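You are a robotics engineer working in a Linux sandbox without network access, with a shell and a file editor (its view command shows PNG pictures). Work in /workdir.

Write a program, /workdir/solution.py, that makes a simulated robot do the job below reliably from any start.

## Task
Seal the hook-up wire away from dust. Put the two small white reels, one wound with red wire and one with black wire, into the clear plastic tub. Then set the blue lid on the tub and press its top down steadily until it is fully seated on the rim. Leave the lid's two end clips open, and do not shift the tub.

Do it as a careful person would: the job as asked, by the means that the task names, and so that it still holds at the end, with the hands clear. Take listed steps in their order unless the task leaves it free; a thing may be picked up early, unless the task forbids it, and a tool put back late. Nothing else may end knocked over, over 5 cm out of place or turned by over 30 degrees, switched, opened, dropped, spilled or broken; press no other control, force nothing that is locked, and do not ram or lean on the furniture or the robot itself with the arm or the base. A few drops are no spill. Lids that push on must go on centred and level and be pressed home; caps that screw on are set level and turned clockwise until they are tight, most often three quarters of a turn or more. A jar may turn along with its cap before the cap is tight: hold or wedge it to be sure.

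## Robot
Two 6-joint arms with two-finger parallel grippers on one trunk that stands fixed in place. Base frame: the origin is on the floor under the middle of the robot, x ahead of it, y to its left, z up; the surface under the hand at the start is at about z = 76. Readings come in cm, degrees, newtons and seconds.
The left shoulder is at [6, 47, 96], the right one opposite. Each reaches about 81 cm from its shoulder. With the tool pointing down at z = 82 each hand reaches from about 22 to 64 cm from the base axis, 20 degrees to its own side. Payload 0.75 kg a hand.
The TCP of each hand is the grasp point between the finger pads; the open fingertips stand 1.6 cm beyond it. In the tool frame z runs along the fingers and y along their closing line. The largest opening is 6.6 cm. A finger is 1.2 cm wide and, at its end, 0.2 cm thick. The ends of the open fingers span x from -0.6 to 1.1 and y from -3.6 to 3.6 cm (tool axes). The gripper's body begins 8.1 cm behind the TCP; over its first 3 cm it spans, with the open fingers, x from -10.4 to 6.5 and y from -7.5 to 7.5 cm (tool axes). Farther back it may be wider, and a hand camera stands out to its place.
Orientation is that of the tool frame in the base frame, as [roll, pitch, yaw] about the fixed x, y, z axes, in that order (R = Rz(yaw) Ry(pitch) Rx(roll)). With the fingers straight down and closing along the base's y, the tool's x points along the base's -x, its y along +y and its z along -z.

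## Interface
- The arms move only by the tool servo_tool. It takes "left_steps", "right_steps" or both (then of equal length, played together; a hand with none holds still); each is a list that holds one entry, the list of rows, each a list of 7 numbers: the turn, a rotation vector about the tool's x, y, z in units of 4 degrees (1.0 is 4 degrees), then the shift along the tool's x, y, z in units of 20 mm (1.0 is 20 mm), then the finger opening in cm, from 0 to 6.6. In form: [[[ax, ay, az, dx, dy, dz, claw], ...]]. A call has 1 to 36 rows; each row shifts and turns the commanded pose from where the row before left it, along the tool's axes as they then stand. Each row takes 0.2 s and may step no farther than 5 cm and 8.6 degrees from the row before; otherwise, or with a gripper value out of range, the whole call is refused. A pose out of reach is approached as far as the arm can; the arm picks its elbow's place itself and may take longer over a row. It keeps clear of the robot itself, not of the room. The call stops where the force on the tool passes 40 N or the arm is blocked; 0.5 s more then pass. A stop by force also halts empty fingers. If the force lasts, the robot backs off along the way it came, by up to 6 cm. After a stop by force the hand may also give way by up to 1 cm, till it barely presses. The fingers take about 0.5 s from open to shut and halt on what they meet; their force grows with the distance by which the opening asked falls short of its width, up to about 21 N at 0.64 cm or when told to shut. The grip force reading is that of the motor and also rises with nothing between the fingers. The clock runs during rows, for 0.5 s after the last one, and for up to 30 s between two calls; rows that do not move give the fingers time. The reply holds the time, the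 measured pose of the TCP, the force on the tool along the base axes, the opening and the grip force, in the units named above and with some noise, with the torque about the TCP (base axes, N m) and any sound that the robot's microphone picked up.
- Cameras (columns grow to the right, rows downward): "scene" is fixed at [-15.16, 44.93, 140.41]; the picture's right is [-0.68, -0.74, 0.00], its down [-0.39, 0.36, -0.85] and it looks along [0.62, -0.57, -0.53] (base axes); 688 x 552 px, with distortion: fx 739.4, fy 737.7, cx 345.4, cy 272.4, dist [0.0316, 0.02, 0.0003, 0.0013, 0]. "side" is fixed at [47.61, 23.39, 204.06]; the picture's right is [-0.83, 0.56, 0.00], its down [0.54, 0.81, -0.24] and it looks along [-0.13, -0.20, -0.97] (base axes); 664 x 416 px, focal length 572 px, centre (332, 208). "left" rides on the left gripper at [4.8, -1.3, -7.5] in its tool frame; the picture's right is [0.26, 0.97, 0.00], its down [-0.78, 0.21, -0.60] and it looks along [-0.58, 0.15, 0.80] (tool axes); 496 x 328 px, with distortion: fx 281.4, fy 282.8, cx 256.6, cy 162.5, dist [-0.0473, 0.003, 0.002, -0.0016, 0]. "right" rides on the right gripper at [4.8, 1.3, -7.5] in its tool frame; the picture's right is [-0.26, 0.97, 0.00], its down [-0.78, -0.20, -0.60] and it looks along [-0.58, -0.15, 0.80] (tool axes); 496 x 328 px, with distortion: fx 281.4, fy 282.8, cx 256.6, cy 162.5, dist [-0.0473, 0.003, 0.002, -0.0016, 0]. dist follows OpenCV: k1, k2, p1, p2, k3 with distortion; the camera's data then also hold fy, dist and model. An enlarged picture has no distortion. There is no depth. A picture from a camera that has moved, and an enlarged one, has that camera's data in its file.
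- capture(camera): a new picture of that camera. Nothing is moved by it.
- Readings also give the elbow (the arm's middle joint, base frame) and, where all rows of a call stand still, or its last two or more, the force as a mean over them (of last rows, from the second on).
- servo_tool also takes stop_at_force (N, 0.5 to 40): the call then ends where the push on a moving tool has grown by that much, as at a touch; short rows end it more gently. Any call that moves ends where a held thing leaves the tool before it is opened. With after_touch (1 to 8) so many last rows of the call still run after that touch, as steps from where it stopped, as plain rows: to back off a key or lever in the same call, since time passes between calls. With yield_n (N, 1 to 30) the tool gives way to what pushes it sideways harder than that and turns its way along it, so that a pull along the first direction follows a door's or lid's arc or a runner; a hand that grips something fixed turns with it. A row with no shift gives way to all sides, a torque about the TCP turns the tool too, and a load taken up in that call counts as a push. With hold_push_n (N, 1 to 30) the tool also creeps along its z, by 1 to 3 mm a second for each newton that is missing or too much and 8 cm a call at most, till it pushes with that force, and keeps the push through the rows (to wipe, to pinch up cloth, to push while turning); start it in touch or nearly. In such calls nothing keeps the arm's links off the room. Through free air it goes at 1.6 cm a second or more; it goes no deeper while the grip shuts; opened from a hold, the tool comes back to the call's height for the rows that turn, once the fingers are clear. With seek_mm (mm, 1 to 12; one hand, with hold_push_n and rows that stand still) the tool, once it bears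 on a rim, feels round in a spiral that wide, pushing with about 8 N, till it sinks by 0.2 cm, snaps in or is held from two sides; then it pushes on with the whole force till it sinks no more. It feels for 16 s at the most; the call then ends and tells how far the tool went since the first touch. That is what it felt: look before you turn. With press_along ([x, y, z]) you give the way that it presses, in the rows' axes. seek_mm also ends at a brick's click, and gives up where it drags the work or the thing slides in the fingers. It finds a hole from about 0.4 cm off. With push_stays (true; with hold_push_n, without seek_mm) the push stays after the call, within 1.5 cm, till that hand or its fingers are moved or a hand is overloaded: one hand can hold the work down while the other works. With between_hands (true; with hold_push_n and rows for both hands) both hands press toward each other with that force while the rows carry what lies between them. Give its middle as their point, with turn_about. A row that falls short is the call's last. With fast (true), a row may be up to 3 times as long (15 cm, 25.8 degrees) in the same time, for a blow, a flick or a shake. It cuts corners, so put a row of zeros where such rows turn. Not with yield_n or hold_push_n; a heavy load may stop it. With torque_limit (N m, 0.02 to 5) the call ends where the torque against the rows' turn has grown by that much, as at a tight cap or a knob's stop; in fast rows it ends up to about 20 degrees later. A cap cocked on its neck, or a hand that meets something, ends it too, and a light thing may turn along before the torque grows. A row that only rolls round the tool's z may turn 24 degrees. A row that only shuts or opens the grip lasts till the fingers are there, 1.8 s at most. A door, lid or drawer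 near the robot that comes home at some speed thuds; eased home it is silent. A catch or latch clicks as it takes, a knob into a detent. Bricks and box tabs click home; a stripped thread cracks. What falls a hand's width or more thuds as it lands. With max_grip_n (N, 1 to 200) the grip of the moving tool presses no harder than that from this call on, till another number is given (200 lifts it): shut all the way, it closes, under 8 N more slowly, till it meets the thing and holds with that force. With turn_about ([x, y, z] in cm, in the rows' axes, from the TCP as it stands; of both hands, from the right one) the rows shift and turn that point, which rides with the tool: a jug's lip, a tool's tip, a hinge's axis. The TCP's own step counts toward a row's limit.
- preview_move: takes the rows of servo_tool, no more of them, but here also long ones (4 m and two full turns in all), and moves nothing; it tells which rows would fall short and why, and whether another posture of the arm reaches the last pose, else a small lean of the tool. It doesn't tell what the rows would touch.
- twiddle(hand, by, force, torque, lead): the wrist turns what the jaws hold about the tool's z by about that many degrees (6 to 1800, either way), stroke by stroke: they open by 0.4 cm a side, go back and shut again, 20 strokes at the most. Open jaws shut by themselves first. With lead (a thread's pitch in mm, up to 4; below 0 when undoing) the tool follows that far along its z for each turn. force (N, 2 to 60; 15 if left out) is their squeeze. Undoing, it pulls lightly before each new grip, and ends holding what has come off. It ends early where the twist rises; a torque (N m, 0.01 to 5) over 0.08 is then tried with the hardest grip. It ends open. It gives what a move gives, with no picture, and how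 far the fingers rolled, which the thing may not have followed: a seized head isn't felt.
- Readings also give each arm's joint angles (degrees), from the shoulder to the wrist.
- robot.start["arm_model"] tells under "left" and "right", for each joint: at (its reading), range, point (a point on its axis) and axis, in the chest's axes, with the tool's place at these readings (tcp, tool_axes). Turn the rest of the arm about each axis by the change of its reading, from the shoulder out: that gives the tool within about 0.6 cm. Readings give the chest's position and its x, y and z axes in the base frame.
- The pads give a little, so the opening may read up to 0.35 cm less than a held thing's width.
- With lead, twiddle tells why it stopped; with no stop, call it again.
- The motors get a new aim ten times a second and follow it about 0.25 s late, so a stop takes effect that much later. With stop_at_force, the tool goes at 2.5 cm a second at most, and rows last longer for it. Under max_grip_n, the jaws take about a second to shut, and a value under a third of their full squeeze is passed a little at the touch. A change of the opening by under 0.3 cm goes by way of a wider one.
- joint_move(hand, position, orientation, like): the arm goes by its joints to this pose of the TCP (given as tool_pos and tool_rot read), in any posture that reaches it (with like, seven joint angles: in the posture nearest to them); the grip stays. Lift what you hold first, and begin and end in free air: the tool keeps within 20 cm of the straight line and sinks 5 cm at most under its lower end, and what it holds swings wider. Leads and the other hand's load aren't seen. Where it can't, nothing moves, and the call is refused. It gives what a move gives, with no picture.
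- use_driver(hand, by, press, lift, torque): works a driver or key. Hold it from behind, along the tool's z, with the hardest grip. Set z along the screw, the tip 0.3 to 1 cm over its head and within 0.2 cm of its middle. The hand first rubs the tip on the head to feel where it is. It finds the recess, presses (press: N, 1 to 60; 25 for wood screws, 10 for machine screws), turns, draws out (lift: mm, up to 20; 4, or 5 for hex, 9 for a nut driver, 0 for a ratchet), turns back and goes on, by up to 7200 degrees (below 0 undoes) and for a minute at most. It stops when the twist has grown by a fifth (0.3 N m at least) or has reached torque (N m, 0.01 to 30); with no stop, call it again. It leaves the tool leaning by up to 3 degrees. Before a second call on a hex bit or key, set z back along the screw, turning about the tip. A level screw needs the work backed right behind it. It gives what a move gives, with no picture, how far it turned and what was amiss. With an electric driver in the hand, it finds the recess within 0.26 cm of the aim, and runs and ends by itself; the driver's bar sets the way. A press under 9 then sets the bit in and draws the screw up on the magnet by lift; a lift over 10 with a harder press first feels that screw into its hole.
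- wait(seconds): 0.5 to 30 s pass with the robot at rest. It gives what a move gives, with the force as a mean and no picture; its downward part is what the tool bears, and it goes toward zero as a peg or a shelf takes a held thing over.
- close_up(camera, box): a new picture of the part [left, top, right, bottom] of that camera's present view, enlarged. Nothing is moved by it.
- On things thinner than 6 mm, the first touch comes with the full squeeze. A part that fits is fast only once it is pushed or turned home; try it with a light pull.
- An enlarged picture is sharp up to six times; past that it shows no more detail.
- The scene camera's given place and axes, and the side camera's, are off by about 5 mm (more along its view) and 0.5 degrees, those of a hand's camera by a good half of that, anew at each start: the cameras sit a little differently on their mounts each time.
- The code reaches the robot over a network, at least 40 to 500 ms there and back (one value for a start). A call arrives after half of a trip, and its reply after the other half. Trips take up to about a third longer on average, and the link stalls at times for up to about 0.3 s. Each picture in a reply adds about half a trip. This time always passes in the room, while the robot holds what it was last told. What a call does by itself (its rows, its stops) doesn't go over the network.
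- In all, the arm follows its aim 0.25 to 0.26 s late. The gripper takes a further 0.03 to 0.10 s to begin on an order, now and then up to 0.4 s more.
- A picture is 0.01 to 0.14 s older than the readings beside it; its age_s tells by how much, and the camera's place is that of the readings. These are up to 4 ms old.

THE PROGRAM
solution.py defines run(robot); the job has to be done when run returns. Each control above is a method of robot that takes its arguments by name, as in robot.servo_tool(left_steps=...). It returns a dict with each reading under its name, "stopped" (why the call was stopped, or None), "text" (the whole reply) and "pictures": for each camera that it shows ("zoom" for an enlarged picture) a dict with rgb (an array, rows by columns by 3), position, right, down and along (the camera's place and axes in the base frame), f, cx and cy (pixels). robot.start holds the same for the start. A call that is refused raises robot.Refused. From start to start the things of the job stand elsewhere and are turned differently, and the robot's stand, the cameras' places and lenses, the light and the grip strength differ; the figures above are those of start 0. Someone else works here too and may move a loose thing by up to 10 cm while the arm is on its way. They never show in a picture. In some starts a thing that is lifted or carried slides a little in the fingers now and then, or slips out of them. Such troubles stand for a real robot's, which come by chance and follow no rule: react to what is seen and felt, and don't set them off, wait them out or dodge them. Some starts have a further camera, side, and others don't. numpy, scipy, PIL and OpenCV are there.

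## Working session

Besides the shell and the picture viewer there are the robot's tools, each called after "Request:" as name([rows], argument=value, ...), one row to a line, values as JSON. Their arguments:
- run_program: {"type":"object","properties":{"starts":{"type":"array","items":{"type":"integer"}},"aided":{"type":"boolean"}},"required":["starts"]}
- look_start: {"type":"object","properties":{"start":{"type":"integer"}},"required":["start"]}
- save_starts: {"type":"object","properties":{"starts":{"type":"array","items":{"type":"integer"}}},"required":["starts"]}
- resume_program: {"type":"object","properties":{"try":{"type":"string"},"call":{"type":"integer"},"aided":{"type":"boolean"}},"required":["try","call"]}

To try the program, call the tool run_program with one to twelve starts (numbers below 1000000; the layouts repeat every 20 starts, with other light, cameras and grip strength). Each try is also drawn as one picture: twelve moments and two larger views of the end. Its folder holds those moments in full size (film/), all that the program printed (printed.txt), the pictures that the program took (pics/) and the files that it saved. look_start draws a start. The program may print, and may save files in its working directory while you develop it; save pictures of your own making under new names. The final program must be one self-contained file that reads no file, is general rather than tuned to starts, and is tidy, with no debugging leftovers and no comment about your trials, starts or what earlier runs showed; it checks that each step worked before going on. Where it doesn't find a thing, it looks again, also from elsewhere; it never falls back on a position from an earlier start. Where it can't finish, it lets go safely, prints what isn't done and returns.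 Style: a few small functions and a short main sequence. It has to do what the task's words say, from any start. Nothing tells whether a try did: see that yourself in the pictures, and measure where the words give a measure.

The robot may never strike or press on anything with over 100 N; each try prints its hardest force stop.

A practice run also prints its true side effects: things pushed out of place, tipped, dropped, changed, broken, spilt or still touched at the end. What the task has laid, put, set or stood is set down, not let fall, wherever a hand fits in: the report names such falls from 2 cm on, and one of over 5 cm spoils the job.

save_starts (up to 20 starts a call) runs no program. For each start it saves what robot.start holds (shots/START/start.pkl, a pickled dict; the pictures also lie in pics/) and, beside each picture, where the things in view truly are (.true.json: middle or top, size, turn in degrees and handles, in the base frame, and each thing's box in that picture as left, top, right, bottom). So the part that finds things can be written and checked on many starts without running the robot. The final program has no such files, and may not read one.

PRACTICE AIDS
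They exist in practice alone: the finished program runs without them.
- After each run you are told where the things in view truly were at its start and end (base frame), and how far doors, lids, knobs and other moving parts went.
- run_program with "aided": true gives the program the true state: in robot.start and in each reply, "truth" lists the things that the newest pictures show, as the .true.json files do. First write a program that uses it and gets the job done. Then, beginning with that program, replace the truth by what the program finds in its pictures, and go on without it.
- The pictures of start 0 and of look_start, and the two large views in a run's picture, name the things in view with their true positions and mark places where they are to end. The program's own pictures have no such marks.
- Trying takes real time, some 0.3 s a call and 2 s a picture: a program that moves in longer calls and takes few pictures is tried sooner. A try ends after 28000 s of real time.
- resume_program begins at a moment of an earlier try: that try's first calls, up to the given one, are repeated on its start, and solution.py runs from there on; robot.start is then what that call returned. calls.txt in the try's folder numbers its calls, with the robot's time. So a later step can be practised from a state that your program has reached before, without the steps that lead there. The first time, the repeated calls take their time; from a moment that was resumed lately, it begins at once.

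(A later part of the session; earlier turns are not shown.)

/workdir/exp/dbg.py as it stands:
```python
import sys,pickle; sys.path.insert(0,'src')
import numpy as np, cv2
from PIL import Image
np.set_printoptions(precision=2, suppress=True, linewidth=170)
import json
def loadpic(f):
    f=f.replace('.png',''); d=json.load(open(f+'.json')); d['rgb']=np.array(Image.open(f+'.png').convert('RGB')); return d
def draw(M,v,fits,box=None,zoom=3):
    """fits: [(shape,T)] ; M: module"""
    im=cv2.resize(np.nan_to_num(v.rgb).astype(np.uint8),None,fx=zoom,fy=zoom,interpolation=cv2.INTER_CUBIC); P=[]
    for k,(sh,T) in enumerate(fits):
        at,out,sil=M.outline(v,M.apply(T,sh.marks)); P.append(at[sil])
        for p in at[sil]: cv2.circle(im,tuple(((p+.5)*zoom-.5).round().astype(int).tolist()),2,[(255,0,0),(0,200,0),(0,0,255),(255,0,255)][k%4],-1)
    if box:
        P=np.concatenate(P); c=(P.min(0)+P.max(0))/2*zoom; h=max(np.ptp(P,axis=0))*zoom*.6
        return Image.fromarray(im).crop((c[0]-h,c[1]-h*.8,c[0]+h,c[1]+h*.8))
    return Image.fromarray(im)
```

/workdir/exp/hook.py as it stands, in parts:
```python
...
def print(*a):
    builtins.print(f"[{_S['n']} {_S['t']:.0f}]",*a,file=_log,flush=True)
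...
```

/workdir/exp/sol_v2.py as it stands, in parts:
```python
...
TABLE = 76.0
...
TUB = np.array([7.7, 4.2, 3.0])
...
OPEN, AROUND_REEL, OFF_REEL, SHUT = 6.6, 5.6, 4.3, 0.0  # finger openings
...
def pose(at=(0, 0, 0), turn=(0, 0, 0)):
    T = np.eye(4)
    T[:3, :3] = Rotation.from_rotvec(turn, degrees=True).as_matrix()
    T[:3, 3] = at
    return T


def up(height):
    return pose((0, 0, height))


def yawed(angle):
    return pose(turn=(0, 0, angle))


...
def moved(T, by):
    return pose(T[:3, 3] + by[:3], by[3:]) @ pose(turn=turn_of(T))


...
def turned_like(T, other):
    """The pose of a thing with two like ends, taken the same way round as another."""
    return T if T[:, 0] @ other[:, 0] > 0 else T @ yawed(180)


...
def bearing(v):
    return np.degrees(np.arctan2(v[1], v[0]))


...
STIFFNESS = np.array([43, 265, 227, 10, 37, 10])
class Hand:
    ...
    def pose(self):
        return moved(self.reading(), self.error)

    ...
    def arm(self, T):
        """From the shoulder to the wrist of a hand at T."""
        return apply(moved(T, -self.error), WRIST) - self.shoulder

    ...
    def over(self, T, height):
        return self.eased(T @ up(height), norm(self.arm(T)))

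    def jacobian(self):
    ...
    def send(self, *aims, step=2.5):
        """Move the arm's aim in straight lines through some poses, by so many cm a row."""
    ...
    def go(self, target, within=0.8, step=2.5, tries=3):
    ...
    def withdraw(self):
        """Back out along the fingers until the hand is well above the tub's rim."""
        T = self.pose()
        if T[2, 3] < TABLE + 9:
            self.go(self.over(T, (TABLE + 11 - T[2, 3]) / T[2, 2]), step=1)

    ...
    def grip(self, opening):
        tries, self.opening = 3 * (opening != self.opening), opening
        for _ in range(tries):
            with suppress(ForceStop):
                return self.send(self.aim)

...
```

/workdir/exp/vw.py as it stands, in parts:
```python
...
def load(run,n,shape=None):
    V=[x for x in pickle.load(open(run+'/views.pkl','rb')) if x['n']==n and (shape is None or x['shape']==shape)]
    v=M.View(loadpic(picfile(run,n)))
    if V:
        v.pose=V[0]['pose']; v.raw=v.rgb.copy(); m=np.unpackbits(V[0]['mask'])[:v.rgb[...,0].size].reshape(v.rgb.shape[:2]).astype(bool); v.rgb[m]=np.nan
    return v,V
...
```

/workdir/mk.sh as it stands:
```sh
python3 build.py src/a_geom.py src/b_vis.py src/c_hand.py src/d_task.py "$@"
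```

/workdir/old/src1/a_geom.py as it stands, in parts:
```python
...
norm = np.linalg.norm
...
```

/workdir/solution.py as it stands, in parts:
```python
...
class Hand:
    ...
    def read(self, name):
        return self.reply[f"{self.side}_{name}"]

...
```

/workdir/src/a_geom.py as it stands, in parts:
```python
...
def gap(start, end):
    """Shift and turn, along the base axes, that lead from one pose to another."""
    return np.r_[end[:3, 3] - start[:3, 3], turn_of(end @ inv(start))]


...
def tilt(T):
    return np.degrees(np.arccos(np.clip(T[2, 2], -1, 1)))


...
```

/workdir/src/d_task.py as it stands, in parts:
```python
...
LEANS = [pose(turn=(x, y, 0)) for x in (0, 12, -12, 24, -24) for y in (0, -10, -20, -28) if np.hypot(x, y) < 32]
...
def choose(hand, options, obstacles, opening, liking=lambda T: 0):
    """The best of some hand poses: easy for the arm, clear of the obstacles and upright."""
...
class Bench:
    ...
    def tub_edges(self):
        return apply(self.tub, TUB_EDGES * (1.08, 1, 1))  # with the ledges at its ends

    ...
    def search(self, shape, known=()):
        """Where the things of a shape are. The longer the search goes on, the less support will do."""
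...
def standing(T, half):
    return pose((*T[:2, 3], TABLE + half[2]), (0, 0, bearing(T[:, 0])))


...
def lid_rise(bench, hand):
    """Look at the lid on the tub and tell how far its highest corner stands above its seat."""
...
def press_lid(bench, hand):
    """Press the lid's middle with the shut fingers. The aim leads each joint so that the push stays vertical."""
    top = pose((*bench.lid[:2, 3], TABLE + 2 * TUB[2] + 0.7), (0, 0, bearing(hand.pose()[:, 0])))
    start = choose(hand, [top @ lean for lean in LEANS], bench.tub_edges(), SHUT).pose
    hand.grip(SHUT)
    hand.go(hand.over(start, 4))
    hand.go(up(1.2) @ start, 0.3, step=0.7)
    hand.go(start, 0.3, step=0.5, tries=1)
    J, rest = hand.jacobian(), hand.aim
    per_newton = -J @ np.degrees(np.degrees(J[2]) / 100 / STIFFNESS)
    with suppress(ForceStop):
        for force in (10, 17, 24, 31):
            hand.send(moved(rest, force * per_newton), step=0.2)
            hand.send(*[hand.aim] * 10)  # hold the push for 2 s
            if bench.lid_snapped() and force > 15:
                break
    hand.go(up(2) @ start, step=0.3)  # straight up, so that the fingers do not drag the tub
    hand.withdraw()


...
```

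Request:
run_program(starts=[533,328,534,530], aided=true)

```text
start 533: the program ran to its end; ended at 550 s after 253 calls; force stops 4, the hardest at 42 N; side effects: none; picture: runs/031_start533/film.png
truly, at the start (base frame, cm): red wire reel middle [35.8, -14.5, 77.2], turned 49.0 degrees; spares tub middle [48.2, 7.2, 79.0], turned -95.0 degrees; black wire reel middle [43.0, 22.3, 77.2], turned -80.0 degrees; right lid clip middle [37.0, 0.5, 76.7], turned to 99.9 degrees (shut 0.0, open 100.0); tub lid middle [37.0, 10.0, 76.3], turned -90.0 degrees; left lid clip middle [37.0, 19.5, 76.7], turned to 99.9 degrees (shut 0.0, open 100.0); sponge middle [62.5, 7.5, 76.9]; steel washer middle [65.5, -28.4, 77.5], turned -90.0 degrees
truly, at the end (base frame, cm): red wire reel middle [47.7, 0.4, 77.4], turned 95.0 degrees; spares tub middle [46.8, 5.9, 79.0], turned -96.0 degrees; black wire reel middle [48.5, 6.8, 77.4], turned 18.0 degrees; left lid clip middle [47.7, 15.4, 82.3], turned to 100.0 degrees (shut 0.0, open 100.0); fourth motor middle [60.5, 47.8, 83.4], turned to 0.0 degrees (shut 0.0, open 360.0); tub lid middle [46.8, 5.9, 81.9], turned -96.0 degrees; right lid clip middle [45.8, -3.5, 82.3], turned to 100.0 degrees (shut 0.0, open 100.0)
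truly, parts that move: right lid clip turns from 0 (shut) to 100 (open) degrees: 99.9 at the start, 99.9 to 100 on the way, 100 at the end; left lid clip turns from 0 (shut) to 100 (open) degrees: 99.9 at the start, 98 to 100 on the way, 100 at the end; fourth motor turns from 0 (shut) to 360 (open) degrees: 0 at the start, 0 to 0 on the way, 0 at the end; transmitter bind button slides from 0 (shut) to 2 (open) mm: -0 at the start, -0 to -0 on the way, -0 at the end; yaw stick turns from -26 (shut) to 26 (open) degrees: 0 at the start, 0 to 0 on the way, 0 at the end; throttle stick turns from -26 (shut) to 26 (open) degrees: -26 at the start, -26 to -26 on the way, -26 at the end; red arming switch turns from -22 (shut) to 22 (open) degrees: -22 at the start, -22 to -22 on the way, -22 at the end

start 328: the program ran to its end; ended at 520 s after 260 calls; force stops 1, the hardest at 40 N; side effects: none; picture: runs/031_start328/film.png
truly, at the start (base frame, cm): red wire reel middle [68.3, 44.4, 77.2], turned -48.0 degrees; spares tub middle [61.3, 59.5, 79.0], turned 134.0 degrees; black wire reel middle [45.3, 76.2, 77.2], turned 83.0 degrees; left lid clip middle [40.7, 61.2, 76.7], turned to 99.9 degrees (shut 0.0, open 100.0); tub lid middle [47.4, 54.4, 76.3], turned -45.0 degrees; right lid clip middle [54.1, 47.7, 76.7], turned to 99.9 degrees (shut 0.0, open 100.0)
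truly, at the end (base frame, cm): red wire reel middle [63.4, 53.8, 77.4], turned -31.0 degrees; spares tub middle [60.2, 57.5, 79.0], turned 135.0 degrees; black wire reel middle [59.5, 58.7, 77.4], turned 88.0 degrees; left lid clip middle [53.4, 64.1, 82.3], turned to 100.0 degrees (shut 0.0, open 100.0); tub lid middle [60.1, 57.4, 81.9], turned -45.0 degrees
truly, parts that move: left lid clip turns from 0 (shut) to 100 (open) degrees: 99.9 at the start, 98 to 100 on the way, 100 at the end; right lid clip turns from 0 (shut) to 100 (open) degrees: 99.9 at the start, 99.9 to 100 on the way, 100 at the end; transmitter bind button slides from 0 (shut) to 2 (open) mm: -0 at the start, -0 to -0 on the way, -0 at the end; yaw stick turns from -26 (shut) to 26 (open) degrees: 0 at the start, 0 to 0 on the way, 0 at the end; transmitter power switch turns from -22 (shut) to 22 (open) degrees: -22 at the start, -22 to -22 on the way, -22 at the end; red arming switch turns from -22 (shut) to 22 (open) degrees: -22 at the start, -22 to -22 on the way, -22 at the end; throttle stick turns from -26 (shut) to 26 (open) degrees: -26 at the start, -26 to -26 on the way, -26 at the end; fourth motor turns from 0 (shut) to 360 (open) degrees: 0 at the start, 0 to 0 on the way, 0 at the end

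start 534: the program ran to its end; ended at 583 s after 284 calls; force stops 1, the hardest at 40 N; side effects: none; picture: runs/031_start534/film.png
truly, at the start (base frame, cm): red wire reel middle [41.0, -15.6, 77.2], turned -107.0 degrees; spares tub middle [52.0, -6.2, 79.0], turned 96.0 degrees; black wire reel middle [51.4, 16.8, 77.2], turned 146.0 degrees; left lid clip middle [37.0, 9.5, 76.7], turned to 99.9 degrees (shut 0.0, open 100.0); tub lid middle [37.0, 0.0, 76.3], turned -90.0 degrees; right lid clip middle [37.0, -9.5, 76.7], turned to 99.9 degrees (shut 0.0, open 100.0); transmitter bind button middle [67.4, 10.7, 80.2], slid to -0.0 (shut 0.0, open 0.2); sponge middle [62.5, -2.5, 76.9]; fourth propeller nut middle [60.5, 37.8, 86.9], turned -90.0 degrees; red arming switch middle [68.6, 22.9, 81.4], turned to -22.0 degrees (shut -22.0, open 22.0); fourth motor middle [60.5, 37.8, 83.4], turned to 0.0 degrees (shut 0.0, open 360.0); yaw stick middle [73.1, 10.9, 82.3], turned to 0.0 degrees (shut -26.0, open 26.0); transmitter power switch middle [73.3, 15.9, 81.4], turned to -22.0 degrees (shut -22.0, open 22.0); throttle stick middle [73.1, 21.0, 81.9], turned to -26.0 degrees (shut -26.0, open 26.0); radio transmitter middle [76.9, 15.4, 78.3], turned -98.0 degrees
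truly, at the end (base frame, cm): red wire reel middle [51.0, -8.1, 77.4], turned -131.0 degrees; spares tub middle [49.1, -6.7, 79.0], turned 96.0 degrees; black wire reel middle [50.5, -1.5, 77.4], turned 112.0 degrees; fourth propeller nut middle [60.5, 37.8, 86.9], turned -90.0 degrees; right lid clip middle [50.1, -16.0, 82.3], turned to 100.0 degrees (shut 0.0, open 100.0); fourth motor middle [60.5, 37.8, 83.4], turned to 0.0 degrees (shut 0.0, open 360.0); tub lid middle [49.1, -6.6, 81.9], turned -84.0 degrees; left lid clip middle [48.2, 2.8, 82.3], turned to 100.0 degrees (shut 0.0, open 100.0)
truly, parts that move: left lid clip turns from 0 (shut) to 100 (open) degrees: 99.9 at the start, 99.9 to 100 on the way, 100 at the end; right lid clip turns from 0 (shut) to 100 (open) degrees: 99.9 at the start, 98 to 100 on the way, 100 at the end; transmitter bind button slides from 0 (shut) to 2 (open) mm: -0 at the start, -0 to -0 on the way, -0 at the end; red arming switch turns from -22 (shut) to 22 (open) degrees: -22 at the start, -22 to -22 on the way, -22 at the end; fourth motor turns from 0 (shut) to 360 (open) degrees: 0 at the start, 0 to 0 on the way, 0 at the end; yaw stick turns from -26 (shut) to 26 (open) degrees: 0 at the start, 0 to 0 on the way, 0 at the end; transmitter power switch turns from -22 (shut) to 22 (open) degrees: -22 at the start, -22 to -22 on the way, -22 at the end; throttle stick turns from -26 (shut) to 26 (open) degrees: -26 at the start, -26 to -26 on the way, -26 at the end

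start 530: the program ran to its end; ended at 538 s after 271 calls; force stops 1, the hardest at 46 N; side effects: none; picture: runs/031_start530/film.png
truly, at the start (base frame, cm): red wire reel middle [42.5, -21.9, 77.2], turned -91.0 degrees; spares tub middle [47.8, 2.0, 79.0], turned 99.0 degrees; black wire reel middle [41.7, 17.9, 77.2], turned -93.0 degrees; left lid clip middle [32.0, 14.5, 76.7], turned to 99.9 degrees (shut 0.0, open 100.0); right lid clip middle [32.0, -4.5, 76.7], turned to 99.9 degrees (shut 0.0, open 100.0); tub lid middle [32.0, 5.0, 76.3], turned -90.0 degrees; sponge middle [57.5, 2.5, 76.9]; transmitter bind button middle [62.4, 15.7, 80.2], slid to -0.0 (shut 0.0, open 0.2); red arming switch middle [63.6, 27.9, 81.4], turned to -22.0 degrees (shut -22.0, open 22.0); yaw stick middle [68.1, 15.9, 82.3], turned to 0.0 degrees (shut -26.0, open 26.0); fourth propeller nut middle [55.5, 42.8, 86.9], turned -90.0 degrees; transmitter power switch middle [68.3, 20.9, 81.4], turned to -22.0 degrees (shut -22.0, open 22.0); fourth motor middle [55.5, 42.8, 83.4], turned to 0.0 degrees (shut 0.0, open 360.0); throttle stick middle [68.1, 26.0, 81.9], turned to -26.0 degrees (shut -26.0, open 26.0); radio transmitter middle [71.9, 20.4, 78.3], turned -98.0 degrees; steel washer middle [60.5, -33.4, 77.5], turned -90.0 degrees
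truly, at the end (base frame, cm): red wire reel middle [49.4, -0.5, 77.4], turned -47.0 degrees; spares tub middle [46.9, 4.5, 79.0], turned 98.0 degrees; black wire reel middle [47.6, 4.8, 77.4], turned -30.0 degrees; fourth motor middle [55.5, 42.8, 83.4], turned to 0.0 degrees (shut 0.0, open 360.0); left lid clip middle [45.5, 13.9, 82.3], turned to 100.0 degrees (shut 0.0, open 100.0); steel washer middle [60.5, -33.4, 77.5], turned -90.0 degrees; right lid clip middle [48.2, -4.9, 82.3], turned to 100.0 degrees (shut 0.0, open 100.0); red arming switch middle [63.6, 27.9, 81.4], turned to -22.0 degrees (shut -22.0, open 22.0); tub lid middle [46.9, 4.5, 82.0], turned -82.0 degrees; steel parts dish middle [62.5, -34.0, 78.1], turned -90.0 degrees; steel washer middle [63.7, -31.8, 77.5], turned -90.0 degrees
truly, parts that move: left lid clip turns from 0 (shut) to 100 (open) degrees: 99.9 at the start, 98.1 to 100 on the way, 100 at the end; right lid clip turns from 0 (shut) to 100 (open) degrees: 99.9 at the start, 99.9 to 100 on the way, 100 at the end; transmitter bind button slides from 0 (shut) to 2 (open) mm: -0 at the start, -0 to -0 on the way, -0 at the end; red arming switch turns from -22 (shut) to 22 (open) degrees: -22 at the start, -22 to -22 on the way, -22 at the end; yaw stick turns from -26 (shut) to 26 (open) degrees: 0 at the start, 0 to 0 on the way, 0 at the end; transmitter power switch turns from -22 (shut) to 22 (open) degrees: -22 at the start, -22 to -22 on the way, -22 at the end; fourth motor turns from 0 (shut) to 360 (open) degrees: 0 at the start, 0 to 0 on the way, 0 at the end; throttle stick turns from -26 (shut) to 26 (open) degrees: -26 at the start, -26 to -26 on the way, -26 at the end
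```

```bash
cd /workdir && for r in runs/031_*; do echo == $r; for w in old new; do grep "XP $w" $r/log.txt | sed -E 's/.*XP //; s/ +/ /g' | tr '\n' ';'; echo; done; grep -E 'Error|_tub:' $r/log.txt; done
```

```text
== runs/031_start328
old 17 [ 0. -0.1];old 17 [-0.1 0. ];old 31 [ 0.1 -0.2];old 31 [ 0. -0.1];
new 17 [-0.2 -0.2];new 17 [-0.2 -0.2];new 31 [-0.4 -0.5];new 31 [-0.4 -0.5];
== runs/031_start530
old 17 [0.1 0. ];old 17 [0. 0.];old 31 [0.2 0.2];old 31 [0.4 0.5];
new 17 [-0.2 0.3];new 17 [-0.3 0.4];new 31 [-0.6 0.8];new 31 [-0.4 0.4];
== runs/031_start533
old 17 [ 0.3 -0.2];old 17 [ 0.4 -0.3];old 31 [-0.3 0.1];old 31 [-0.3 -0.4];
new 17 [-0.2 0. ];new 17 [-0.3 0.1];new 31 [-0.4 0.1];new 31 [-0.5 -0.3];
== runs/031_start534
old 17 [ 0.1 -0.1];old 17 [ 0. -0.1];old 31 [-0.3 0.2];old 31 [0.1 0. ];
new 17 [-0.2 -0.3];new 17 [-0.1 -0.3];new 31 [-1.1 -0.1];new 31 [-0.9 -0.2];
```

```bash
cd /workdir; cat > exp/ph.py <<'E'
from dbg import *
import d_task as M, re
for run in sys.argv[1:]:
    L={x[0]:x for x in pickle.load(open(run+'/moves.pkl','rb'))}; tub=None; st=None; out=[]
    for l in open(run+'/log.txt'):
        m=re.match(r'\[(\d+) ',l)
        if not m: continue
        n=int(m.group(1))
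        if 'true spares' in l:
            tub=np.array(re.findall(r'-?\d+\.\d*',l)[:2],float)
            if st is not None: st['h'].append((n,tub))
        if re.search(r'grip \w+ 0.0 0.0',l): st=dict(h=[(n,tub)],p=[])
        if st is not None and n in L and 'XP' in l:
            ns=[k for k in L if st['h'][0][0]<k<=n]; raw=[k for k in ns if L[k][8] is None]
            a=raw[0]-1; b=max(ns,key=lambda k:(round(-M.gap(L[k][4],L[k][3])[2]),k))
            at=lambda k:[t for m,t in st['h'] if m<=k][-1]
            sh=np.array([6,47 if L[n][1]=='left' else -47]); r=(tub-sh)/np.linalg.norm(tub-sh); B=np.array([r,[-r[1],r[0]]])
            f=lambda i,j:'%5.1f%5.1f'%tuple(B@(at(j)-at(i)))
            J=L[a][2]
            if not out: print(run,'tilt',round(M.tilt(L[a][5])),(-10*np.degrees(np.degrees(J[2])/100/M.STIFFNESS)).round(1)); out=[1]
            print(' '.join(l.split('XP')[1].split()[:2]),f(ns[0]-1,a),'|',f(a,b),'|',f(b,n),'F%3.0f'%L[b][6][2]); st=None
E
python3 exp/ph.py runs/031_*
```

```text
runs/031_start328 tilt 12 [-0.   1.2  0.8  1.9  0.6  0.1]
old 17   0.0  0.0 |  -0.2 -0.2 |   0.2  0.1 F 21
new 17   0.0  0.0 |  -0.2 -0.1 |  -0.0 -0.1 F 22
old 17   0.0  0.0 |  -0.3 -0.1 |   0.2  0.2 F 22
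new 17   0.0  0.0 |  -0.1 -0.1 |  -0.1 -0.1 F 24
old 31   0.1 -0.0 |  -0.4 -0.3 |   0.3  0.1 F 33
new 31   0.0  0.0 |  -0.4 -0.2 |  -0.1 -0.2 F 28
old 31   0.0  0.0 |  -0.4 -0.3 |   0.4  0.2 F 35
new 31   0.0  0.0 |  -0.5 -0.3 |  -0.0 -0.1 F 34
runs/031_start530 tilt 23 [ 0.   1.3  0.9 -0.8  1.3  0. ]
old 17   0.0  0.0 |  -0.2  0.1 |   0.3  0.0 F 18
new 17   0.0  0.0 |  -0.2  0.1 |  -0.1 -0.0 F 20
old 17   0.0  0.0 |  -0.4  0.1 |   0.4 -0.1 F 17
new 17   0.0  0.0 |  -0.4  0.1 |  -0.1 -0.0 F 20
old 31   0.0  0.0 |  -0.6  0.3 |   0.6  0.0 F 34
new 31   0.0  0.0 |  -0.7  0.1 |  -0.3 -0.0 F 36
old 31   0.1  0.0 |  -0.2  0.3 |  -0.0  0.3 F 28
new 31   0.0  0.0 |  -0.4 -0.0 |  -0.1 -0.0 F 35
runs/031_start533 tilt 16 [0.  1.3 0.9 1.  1.1 0.1]
old 17   0.1 -0.0 |  -0.1  0.0 |   0.4  0.1 F 21
new 17   0.1 -0.0 |  -0.1  0.0 |  -0.1 -0.1 F 21
old 17   0.2  0.1 |  -0.1 -0.1 |   0.4  0.1 F 22
new 17   0.0  0.0 |  -0.2 -0.1 |  -0.1 -0.1 F 24
old 31   0.1  0.1 |  -0.4 -0.2 |   0.0  0.0 F 37
new 31   0.0  0.0 |  -0.1 -0.1 |  -0.2 -0.1 F 39
old 31   0.2 -0.1 |  -0.0 -0.3 |  -0.1 -0.1 F 34
new 31   0.2 -0.1 |  -0.3 -0.3 |  -0.1 -0.2 F 30
runs/031_start534 tilt 23 [-0.   1.3  0.9 -2.3  1.   0. ]
old 17   0.0  0.0 |  -0.1 -0.1 |   0.1 -0.1 F 19
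new 17   0.0  0.0 |  -0.3 -0.1 |   0.0  0.0 F 18
old 17   0.0  0.0 |  -0.2 -0.1 |   0.1  0.0 F 19
new 17   0.0  0.0 |  -0.2 -0.1 |  -0.1 -0.1 F 17
old 31   0.0  0.0 |  -0.4  0.5 |   0.3 -0.1 F 35
new 31   0.0  0.0 |  -0.5  0.3 |  -0.4  0.3 F 36
old 31   0.0  0.0 |  -0.3 -0.2 |   0.4  0.1 F 33
new 31   0.0  0.0 |  -0.5  0.3 |  -0.3  0.1 F 36
```

```bash
cd /workdir && cat > exp/pressx.py <<'E'
def press_x(bench, hand, h, ff, old, most):
    top = pose((*bench.lid[:2, 3], TABLE + 2 * TUB[2] + h), (0, 0, bearing(hand.pose()[:, 0])))
    start = choose(hand, [top @ lean for lean in LEANS], bench.tub_edges(), SHUT).pose
    hand.grip(SHUT)
    hand.go(hand.over(start, 4))
    hand.go(up(1.5) @ start, 0.3, step=0.7)
    hand.go(start, 0.3, step=0.5, tries=1)
    J, rest = hand.jacobian(), hand.aim
    per_newton = -J @ np.degrees(np.degrees(J[2]) / 100 / STIFFNESS)
    per_newton[:3] += ff * yawed(bearing(hand.arm(start)))[:3, 0]
    with suppress(ForceStop):
        for force in (10, 17, 24, 31):
            hand.send(moved(rest, force * per_newton), step=0.2)
            hand.send(*[hand.aim] * 10)
            if force >= most:
                break
        if old: hand.send(moved(rest, -22 * per_newton), step=0.4)
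    if not old: hand.go(up(2) @ start, step=0.3)
    hand.withdraw()
_close=close_tub
def close_tub(bench):
    _close(bench); hand=bench.lid_hand
    for most,(name,*p) in product((17,24,17),[('old',.7,0,1),('D',.3,.008,0),('A',.7,.018,0),('E',1,0,1)]):
        bench.tub=standing(turned_like(bench.lid,bench.tub),TUB)
        a=np.array(_S['spares tub']['centre']); press_x(bench,hand,*p,most); b=np.array(_S['spares tub']['centre'])
        print('XP',name,most,(b-a)[:2].round(1)); lid_rise(bench,hand)
E
sh mk.sh exp/hook.py exp/pressx.py; cat > exp/ph2.py <<'E'
import sys,re,subprocess,numpy as np,collections
R=collections.defaultdict(list)
for l in subprocess.run(['python3','exp/ph.py',*sys.argv[1:]],capture_output=True,text=True).stdout.split('\n'):
    if '|' in l: R[tuple(l.split()[:2])].append(np.array(re.findall(r'-?\d\.\d',l),float).reshape(3,2))
for k in sorted(R):
    A=np.array(R[k]); S=A.sum(1); n=np.linalg.norm(S,axis=1)
    print(k,len(A),'radial phases',A[:,:,0].mean(0).round(2),'net',S.mean(0).round(2),'sd',S.std(0).round(2),'rms %.2f max %.2f'%((n**2).mean()**.5,n.max()))
E
```

```text
(no output)
```

Request:
run_program(starts=[533,328,534,530,212,219], aided=true)

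```text
start 533: the program ran to its end; ended at 674 s after 298 calls; force stops 1, the hardest at 40 N; side effects: none; picture: runs/032_start533/film.png
truly, at the start (base frame, cm): red wire reel middle [35.8, -14.5, 77.2], turned 49.0 degrees; spares tub middle [48.2, 7.2, 79.0], turned -95.0 degrees; black wire reel middle [43.0, 22.3, 77.2], turned -80.0 degrees; right lid clip middle [37.0, 0.5, 76.7], turned to 99.9 degrees (shut 0.0, open 100.0); tub lid middle [37.0, 10.0, 76.3], turned -90.0 degrees; left lid clip middle [37.0, 19.5, 76.7], turned to 99.9 degrees (shut 0.0, open 100.0); sponge middle [62.5, 7.5, 76.9]; steel washer middle [65.5, -28.4, 77.5], turned -90.0 degrees
truly, at the end (base frame, cm): red wire reel middle [48.4, 0.6, 77.4], turned 96.0 degrees; spares tub middle [47.6, 5.8, 79.0], turned -94.0 degrees; black wire reel middle [48.9, 6.5, 77.4], turned 18.0 degrees; left lid clip middle [48.2, 15.3, 82.3], turned to 100.0 degrees (shut 0.0, open 100.0); fourth motor middle [60.5, 47.8, 83.4], turned to 0.0 degrees (shut 0.0, open 360.0); tub lid middle [47.6, 5.8, 82.0], turned -94.0 degrees; right lid clip middle [47.0, -3.6, 82.3], turned to 100.0 degrees (shut 0.0, open 100.0)
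truly, parts that move: right lid clip turns from 0 (shut) to 100 (open) degrees: 99.9 at the start, 99.9 to 100 on the way, 100 at the end; left lid clip turns from 0 (shut) to 100 (open) degrees: 99.9 at the start, 98.1 to 100 on the way, 100 at the end; fourth motor turns from 0 (shut) to 360 (open) degrees: 0 at the start, 0 to 0 on the way, 0 at the end; transmitter bind button slides from 0 (shut) to 2 (open) mm: -0 at the start, -0 to -0 on the way, -0 at the end; yaw stick turns from -26 (shut) to 26 (open) degrees: 0 at the start, 0 to 0 on the way, 0 at the end; throttle stick turns from -26 (shut) to 26 (open) degrees: -26 at the start, -26 to -26 on the way, -26 at the end; red arming switch turns from -22 (shut) to 22 (open) degrees: -22 at the start, -22 to -22 on the way, -22 at the end

start 328: the program ran to its end; ended at 670 s after 339 calls; force stops 0; side effects: none; picture: runs/032_start328/film.png
truly, at the start (base frame, cm): red wire reel middle [68.3, 44.4, 77.2], turned -48.0 degrees; spares tub middle [61.3, 59.5, 79.0], turned 134.0 degrees; black wire reel middle [45.3, 76.2, 77.2], turned 83.0 degrees; left lid clip middle [40.7, 61.2, 76.7], turned to 99.9 degrees (shut 0.0, open 100.0); tub lid middle [47.4, 54.4, 76.3], turned -45.0 degrees; right lid clip middle [54.1, 47.7, 76.7], turned to 99.9 degrees (shut 0.0, open 100.0)
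truly, at the end (base frame, cm): red wire reel middle [58.6, 63.4, 77.4], turned -22.0 degrees; spares tub middle [56.6, 65.8, 79.0], turned 133.0 degrees; black wire reel middle [54.2, 67.1, 77.4], turned 164.0 degrees
truly, parts that move: left lid clip turns from 0 (shut) to 100 (open) degrees: 99.9 at the start, 98.1 to 100 on the way, 100 at the end; right lid clip turns from 0 (shut) to 100 (open) degrees: 99.9 at the start, 99.9 to 100 on the way, 100 at the end; transmitter bind button slides from 0 (shut) to 2 (open) mm: -0 at the start, -0 to -0 on the way, -0 at the end; yaw stick turns from -26 (shut) to 26 (open) degrees: 0 at the start, 0 to 0 on the way, 0 at the end; transmitter power switch turns from -22 (shut) to 22 (open) degrees: -22 at the start, -22 to -22 on the way, -22 at the end; red arming switch turns from -22 (shut) to 22 (open) degrees: -22 at the start, -22 to -22 on the way, -22 at the end; throttle stick turns from -26 (shut) to 26 (open) degrees: -26 at the start, -26 to -26 on the way, -26 at the end; fourth motor turns from 0 (shut) to 360 (open) degrees: 0 at the start, 0 to 0 on the way, 0 at the end

start 534: the program ran to its end; ended at 696 s after 347 calls; force stops 0; side effects: none; picture: runs/032_start534/film.png
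truly, at the start (base frame, cm): red wire reel middle [41.0, -15.6, 77.2], turned -107.0 degrees; spares tub middle [52.0, -6.2, 79.0], turned 96.0 degrees; black wire reel middle [51.4, 16.8, 77.2], turned 146.0 degrees; left lid clip middle [37.0, 9.5, 76.7], turned to 99.9 degrees (shut 0.0, open 100.0); tub lid middle [37.0, 0.0, 76.3], turned -90.0 degrees; right lid clip middle [37.0, -9.5, 76.7], turned to 99.9 degrees (shut 0.0, open 100.0); transmitter bind button middle [67.4, 10.7, 80.2], slid to -0.0 (shut 0.0, open 0.2); sponge middle [62.5, -2.5, 76.9]; fourth propeller nut middle [60.5, 37.8, 86.9], turned -90.0 degrees; red arming switch middle [68.6, 22.9, 81.4], turned to -22.0 degrees (shut -22.0, open 22.0); fourth motor middle [60.5, 37.8, 83.4], turned to 0.0 degrees (shut 0.0, open 360.0); yaw stick middle [73.1, 10.9, 82.3], turned to 0.0 degrees (shut -26.0, open 26.0); transmitter power switch middle [73.3, 15.9, 81.4], turned to -22.0 degrees (shut -22.0, open 22.0); throttle stick middle [73.1, 21.0, 81.9], turned to -26.0 degrees (shut -26.0, open 26.0); radio transmitter middle [76.9, 15.4, 78.3], turned -98.0 degrees
truly, at the end (base frame, cm): red wire reel middle [50.8, -2.7, 77.4], turned -131.0 degrees; spares tub middle [49.7, -7.8, 79.0], turned 98.0 degrees; black wire reel middle [51.7, -9.2, 77.4], turned 112.0 degrees; right lid clip middle [50.9, -17.2, 82.3], turned to 100.0 degrees (shut 0.0, open 100.0); fourth propeller nut middle [60.5, 37.8, 86.9], turned -90.0 degrees; fourth motor middle [60.5, 37.8, 83.4], turned to 0.0 degrees (shut 0.0, open 360.0); tub lid middle [49.7, -7.7, 81.9], turned -83.0 degrees; left lid clip middle [48.5, 1.7, 82.3], turned to 100.0 degrees (shut 0.0, open 100.0)
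truly, parts that move: left lid clip turns from 0 (shut) to 100 (open) degrees: 99.9 at the start, 99.9 to 100 on the way, 100 at the end; right lid clip turns from 0 (shut) to 100 (open) degrees: 99.9 at the start, 98 to 100 on the way, 100 at the end; transmitter bind button slides from 0 (shut) to 2 (open) mm: -0 at the start, -0 to -0 on the way, -0 at the end; red arming switch turns from -22 (shut) to 22 (open) degrees: -22 at the start, -22 to -22 on the way, -22 at the end; fourth motor turns from 0 (shut) to 360 (open) degrees: 0 at the start, 0 to 0 on the way, 0 at the end; yaw stick turns from -26 (shut) to 26 (open) degrees: 0 at the start, 0 to 0 on the way, 0 at the end; transmitter power switch turns from -22 (shut) to 22 (open) degrees: -22 at the start, -22 to -22 on the way, -22 at the end; throttle stick turns from -26 (shut) to 26 (open) degrees: -26 at the start, -26 to -26 on the way, -26 at the end

start 530: the program ran to its end; ended at 656 s after 335 calls; force stops 0; side effects: none; picture: runs/032_start530/film.png
truly, at the start (base frame, cm): red wire reel middle [42.5, -21.9, 77.2], turned -91.0 degrees; spares tub middle [47.8, 2.0, 79.0], turned 99.0 degrees; black wire reel middle [41.7, 17.9, 77.2], turned -93.0 degrees; left lid clip middle [32.0, 14.5, 76.7], turned to 99.9 degrees (shut 0.0, open 100.0); right lid clip middle [32.0, -4.5, 76.7], turned to 99.9 degrees (shut 0.0, open 100.0); tub lid middle [32.0, 5.0, 76.3], turned -90.0 degrees; sponge middle [57.5, 2.5, 76.9]; transmitter bind button middle [62.4, 15.7, 80.2], slid to -0.0 (shut 0.0, open 0.2); red arming switch middle [63.6, 27.9, 81.4], turned to -22.0 degrees (shut -22.0, open 22.0); yaw stick middle [68.1, 15.9, 82.3], turned to 0.0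 degrees (shut -26.0, open 26.0); fourth propeller nut middle [55.5, 42.8, 86.9], turned -90.0 degrees; transmitter power switch middle [68.3, 20.9, 81.4], turned to -22.0 degrees (shut -22.0, open 22.0); fourth motor middle [55.5, 42.8, 83.4], turned to 0.0 degrees (shut 0.0, open 360.0); throttle stick middle [68.1, 26.0, 81.9], turned to -26.0 degrees (shut -26.0, open 26.0); radio transmitter middle [71.9, 20.4, 78.3], turned -98.0 degrees; steel washer middle [60.5, -33.4, 77.5], turned -90.0 degrees
truly, at the end (base frame, cm): red wire reel middle [49.0, -0.3, 77.4], turned -55.0 degrees; spares tub middle [46.1, 4.9, 79.0], turned 99.0 degrees; black wire reel middle [46.6, 5.2, 77.4], turned -40.0 degrees; fourth motor middle [55.5, 42.8, 83.4], turned to 0.0 degrees (shut 0.0, open 360.0); left lid clip middle [44.6, 14.2, 82.3], turned to 100.0 degrees (shut 0.0, open 100.0); steel washer middle [60.5, -33.4, 77.5], turned -90.0 degrees; tub lid middle [46.1, 4.9, 82.0], turned -81.0 degrees; right lid clip middle [47.6, -4.5, 82.3], turned to 100.0 degrees (shut 0.0, open 100.0); red arming switch middle [63.6, 27.9, 81.4], turned to -22.0 degrees (shut -22.0, open 22.0); steel parts dish middle [62.5, -34.0, 78.1], turned -90.0 degrees; steel washer middle [63.7, -31.8, 77.5], turned -90.0 degrees
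truly, parts that move: left lid clip turns from 0 (shut) to 100 (open) degrees: 99.9 at the start, 98.1 to 100 on the way, 100 at the end; right lid clip turns from 0 (shut) to 100 (open) degrees: 99.9 at the start, 99.9 to 100 on the way, 100 at the end; transmitter bind button slides from 0 (shut) to 2 (open) mm: -0 at the start, -0 to -0 on the way, -0 at the end; red arming switch turns from -22 (shut) to 22 (open) degrees: -22 at the start, -22 to -22 on the way, -22 at the end; yaw stick turns from -26 (shut) to 26 (open) degrees: 0 at the start, 0 to 0 on the way, 0 at the end; transmitter power switch turns from -22 (shut) to 22 (open) degrees: -22 at the start, -22 to -22 on the way, -22 at the end; fourth motor turns from 0 (shut) to 360 (open) degrees: 0 at the start, 0 to 0 on the way, 0 at the end; throttle stick turns from -26 (shut) to 26 (open) degrees: -26 at the start, -26 to -26 on the way, -26 at the end

start 212: the program ran to its end; ended at 710 s after 321 calls; force stops 0; side effects: none; picture: runs/032_start212/film.png
truly, at the start (base frame, cm): red wire reel middle [38.2, -18.6, 77.2], turned -150.0 degrees; spares tub middle [45.0, 5.0, 79.0], turned -90.0 degrees; black wire reel middle [42.1, 16.8, 77.2], turned -5.0 degrees; right lid clip middle [32.0, -4.5, 76.7], turned to 99.9 degrees (shut 0.0, open 100.0); left lid clip middle [32.0, 14.5, 76.7], turned to 99.9 degrees (shut 0.0, open 100.0); tub lid middle [32.0, 5.0, 76.3], turned -90.0 degrees; transmitter bind button middle [62.4, 15.7, 80.2], slid to -0.0 (shut 0.0, open 0.2); fourth propeller nut middle [55.5, 42.8, 86.9], turned -90.0 degrees; red arming switch middle [63.6, 27.9, 81.4], turned to -22.0 degrees (shut -22.0, open 22.0); sponge middle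 [57.5, 2.5, 76.9]; fourth motor middle [55.5, 42.8, 83.4], turned to 0.0 degrees (shut 0.0, open 360.0); yaw stick middle [68.1, 15.9, 82.3], turned to 0.0 degrees (shut -26.0, open 26.0); transmitter power switch middle [68.3, 21.0, 81.4], turned to -22.0 degrees (shut -22.0, open 22.0); throttle stick middle [68.1, 26.0, 81.9], turned to -26.0 degrees (shut -26.0, open 26.0); radio transmitter middle [71.9, 20.5, 78.3], turned -98.0 degrees; steel washer middle [60.5, -33.4, 77.5], turned -90.0 degrees
truly, at the end (base frame, cm): red wire reel middle [43.8, 1.9, 77.4], turned -152.0 degrees; spares tub middle [43.7, 7.0, 79.0], turned -90.0 degrees; black wire reel middle [44.5, 8.6, 77.4], turned 84.0 degrees; left lid clip middle [43.7, 16.4, 82.3], turned to 100.0 degrees (shut 0.0, open 100.0); fourth propeller nut middle [55.5, 42.8, 86.9], turned -90.0 degrees; fourth motor middle [55.5, 42.8, 83.4], turned to 0.0 degrees (shut 0.0, open 360.0); tub lid middle [43.7, 6.9, 81.9], turned -90.0 degrees; steel washer middle [60.5, -33.4, 77.5], turned -90.0 degrees; right lid clip middle [43.8, -2.6, 82.3], turned to 100.0 degrees (shut 0.0, open 100.0); red arming switch middle [63.6, 27.9, 81.4], turned to -22.0 degrees (shut -22.0, open 22.0); steel washer middle [61.7, -36.4, 77.5], turned -90.0 degrees; steel parts dish middle [62.5, -34.0, 78.1], turned -90.0 degrees; steel washer middle [63.7, -31.8, 77.5], turned -90.0 degrees
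truly, parts that move: right lid clip turns from 0 (shut) to 100 (open) degrees: 99.9 at the start, 99.9 to 100 on the way, 100 at the end; left lid clip turns from 0 (shut) to 100 (open) degrees: 99.9 at the start, 98 to 100 on the way, 100 at the end; transmitter bind button slides from 0 (shut) to 2 (open) mm: -0 at the start, -0 to -0 on the way, -0 at the end; red arming switch turns from -22 (shut) to 22 (open) degrees: -22 at the start, -22 to -22 on the way, -22 at the end; fourth motor turns from 0 (shut) to 360 (open) degrees: 0 at the start, 0 to 0 on the way, 0 at the end; yaw stick turns from -26 (shut) to 26 (open) degrees: 0 at the start, 0 to 0 on the way, 0 at the end; transmitter power switch turns from -22 (shut) to 22 (open) degrees: -22 at the start, -22 to -22 on the way, -22 at the end; throttle stick turns from -26 (shut) to 26 (open) degrees: -26 at the start, -26 to -26 on the way, -26 at the end

start 219: the program ran to its end; ended at 677 s after 367 calls; force stops 0; side effects: none; picture: runs/032_start219/film.png
truly, at the start (base frame, cm): red wire reel middle [37.6, -17.2, 77.2], turned 85.0 degrees; spares tub middle [46.4, -5.2, 79.0], turned 89.0 degrees; black wire reel middle [46.1, 7.1, 77.2], turned -168.0 degrees; left lid clip middle [32.0, 4.5, 76.7], turned to 99.9 degrees (shut 0.0, open 100.0); right lid clip middle [32.0, -14.5, 76.7], turned to 99.9 degrees (shut 0.0, open 100.0); tub lid middle [32.0, -5.0, 76.3], turned -90.0 degrees; fourth propeller nut middle [55.5, 32.8, 86.9], turned -90.0 degrees; transmitter bind button middle [62.4, 5.7, 80.2], slid to -0.0 (shut 0.0, open 0.2); fourth motor middle [55.5, 32.8, 83.4], turned to 0.0 degrees (shut 0.0, open 360.0); red arming switch middle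 [63.6, 17.9, 81.4], turned to -22.0 degrees (shut -22.0, open 22.0); sponge middle [57.5, -7.5, 76.9]; yaw stick middle [68.1, 5.9, 82.3], turned to 0.0 degrees (shut -26.0, open 26.0); throttle stick middle [68.1, 16.0, 81.9], turned to -26.0 degrees (shut -26.0, open 26.0); transmitter power switch middle [68.3, 11.0, 81.4], turned to -22.0 degrees (shut -22.0, open 22.0); radio transmitter middle [71.9, 10.5, 78.3], turned -98.0 degrees
truly, at the end (base frame, cm): red wire reel middle [45.7, -9.0, 77.4], turned 101.0 degrees; spares tub middle [45.0, -7.5, 79.0], turned 89.0 degrees; black wire reel middle [45.2, -2.6, 77.4], turned -126.0 degrees; fourth propeller nut middle [55.5, 32.8, 86.9], turned -90.0 degrees; right lid clip middle [44.9, -17.0, 82.3], turned to 100.0 degrees (shut 0.0, open 100.0); fourth motor middle [55.5, 32.8, 83.4], turned to 0.0 degrees (shut 0.0, open 360.0); tub lid middle [45.0, -7.5, 82.0], turned -91.0 degrees; third motor middle [52.8, 64.5, 83.4], turned to 0.0 degrees (shut 0.0, open 360.0); left lid clip middle [45.1, 2.0, 82.3], turned to 100.0 degrees (shut 0.0, open 100.0); steel washer middle [61.7, -46.4, 77.5], turned -90.0 degrees; steel parts dish middle [62.5, -44.0, 78.1], turned -90.0 degrees
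truly, parts that move: left lid clip turns from 0 (shut) to 100 (open) degrees: 99.9 at the start, 99.9 to 100 on the way, 100 at the end; right lid clip turns from 0 (shut) to 100 (open) degrees: 99.9 at the start, 98 to 100 on the way, 100 at the end; transmitter bind button slides from 0 (shut) to 2 (open) mm: -0 at the start, -0 to -0 on the way, -0 at the end; fourth motor turns from 0 (shut) to 360 (open) degrees: 0 at the start, 0 to 0 on the way, 0 at the end; red arming switch turns from -22 (shut) to 22 (open) degrees: -22 at the start, -22 to -22 on the way, -22 at the end; yaw stick turns from -26 (shut) to 26 (open) degrees: 0 at the start, 0 to 0 on the way, 0 at the end; throttle stick turns from -26 (shut) to 26 (open) degrees: -26 at the start, -26 to -26 on the way, -26 at the end; transmitter power switch turns from -22 (shut) to 22 (open) degrees: -22 at the start, -22 to -22 on the way, -22 at the end
```

```bash
cd /workdir && cp exp/sol_v2.py solution.py; python3 exp/ph2.py runs/032_*; grep -hE 'Error|_tub:' runs/032_*/log.txt | cut -c1-100
```

```text
('A', '17') 12 radial phases [ 0.03 -0.09 -0.13] net [-0.2  -0.06] sd [0.17 0.13] rms 0.30 max 0.54
('A', '24') 6 radial phases [ 0.   -0.1  -0.17] net [-0.27 -0.05] sd [0.16 0.18] rms 0.36 max 0.51
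('D', '17') 12 radial phases [ 0.04 -0.11 -0.23] net [-0.3  -0.07] sd [0.3  0.06] rms 0.43 max 0.91
('D', '24') 6 radial phases [ 0.08 -0.2  -0.33] net [-0.45  0.05] sd [0.45 0.28] rms 0.70 max 1.20
('E', '17') 12 radial phases [ 0.01 -0.19  0.12] net [-0.07  0.01] sd [0.14 0.09] rms 0.18 max 0.30
('E', '24') 6 radial phases [ 0.02 -0.23  0.23] net [ 0.02 -0.02] sd [0.16 0.09] rms 0.18 max 0.30
('old', '17') 12 radial phases [ 0.01 -0.18  0.11] net [-0.07  0.  ] sd [0.13 0.07] rms 0.16 max 0.30
('old', '24') 6 radial phases [ 0.02 -0.3   0.28] net [0.   0.03] sd [0.12 0.07] rms 0.14 max 0.22
[121 193] close_tub: stopped in row 11 (right hand): the held thing left the tool; the commanded pos
[142 225] close_tub: stopped in row 10 (right hand): the held thing left the tool; the commanded pos
[119 200] close_tub: stopped in row 14 (right hand): the held thing left the tool; the commanded pos
```

```bash
cd /workdir; python3 exp/ph.py runs/032_start533 runs/032_start534 | grep -E '^(old|E|runs)'; grep -E 'true spares|STEP (st|se)' runs/032_start328/log.txt | sed -E 's/ +/ /g' | head -8
```

```text
runs/032_start533 tilt 13 [0.  1.3 0.8 2.8 0.6 0.1]
old 17   0.1  0.1 |  -0.1 -0.1 |   0.1  0.1 F 26
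E 17   0.0  0.0 |  -0.1 -0.1 |   0.1  0.1 F 25
old 24   0.1 -0.0 |  -0.3 -0.3 |   0.4  0.3 F 34
E 24   0.1 -0.1 |  -0.1 -0.3 |   0.2  0.2 F 31
old 17   0.0  0.0 |  -0.0 -0.1 |   0.1  0.1 F 24
E 17   0.1 -0.0 |  -0.1  0.0 |   0.3 -0.0 F 23
runs/032_start534 tilt 23 [-0.   1.3  0.9 -2.4  0.9  0. ]
old 17   0.0  0.0 |  -0.2 -0.1 |   0.1  0.0 F 19
E 17   0.0  0.0 |  -0.1  0.1 |   0.0  0.0 F 18
old 24   0.0  0.0 |  -0.4  0.2 |   0.4 -0.1 F 28
E 24   0.0  0.0 |  -0.3 -0.1 |   0.3  0.1 F 25
old 17   0.0  0.0 |  -0.3 -0.0 |   0.1  0.0 F 19
E 17   0.0  0.0 |  -0.1 -0.0 |   0.0  0.0 F 18
[0 0] true spares tub [ 61.3 59.5 79. 134. 0. ]
[5 6] STEP stow_reel left
[8 24] true spares tub [ 57.2 67.1 79. 132. 0. ]
[41 74] STEP stow_reel left
[76 141] STEP stow_reel left
[114 204] STEP set_lid left
[141 264] true spares tub [ 57.4 67.1 79. 133. 0. ]
[143 270] true spares tub [ 57.6 67.1 79. 133. 0. ]
```

```bash
cd /workdir && python3 - <<'E'
p='src/d_task.py'
s=open(p).read()
s=s.replace("    hand.go(up(2) @ start, step=0.3)  # straight up, so that the fingers do not drag the tub\n","        hand.send(moved(rest, -22 * per_newton), step=0.4)  # ease off the way the push came\n")
s=s.replace("hand.go(up(1.2) @ start, 0.3, step=0.7)","hand.go(up(1.5) @ start, 0.3, step=0.7)")
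s=s.replace("TABLE + 2 * TUB[2] + 0.7)","TABLE + 2 * TUB[2] + 0.9)")
open(p,'w').write(s)
E
sh mk.sh && diff exp/sol_v2.py solution.py; cp solution.py exp/sol_v3.py
```

```text
793c793
<     top = pose((*bench.lid[:2, 3], TABLE + 2 * TUB[2] + 0.7), (0, 0, bearing(hand.pose()[:, 0])))
---
>     top = pose((*bench.lid[:2, 3], TABLE + 2 * TUB[2] + 0.9), (0, 0, bearing(hand.pose()[:, 0])))
797c797
<     hand.go(start @ up(1.2), 0.3, step=0.7)
---
>     hand.go(up(1.5) @ start, 0.3, step=0.7)
807c807
<         hand.send(moved(rest, -22 * per_newton), step=0.4)
---
>         hand.send(moved(rest, -22 * per_newton), step=0.4)  # ease off the way the push came
```

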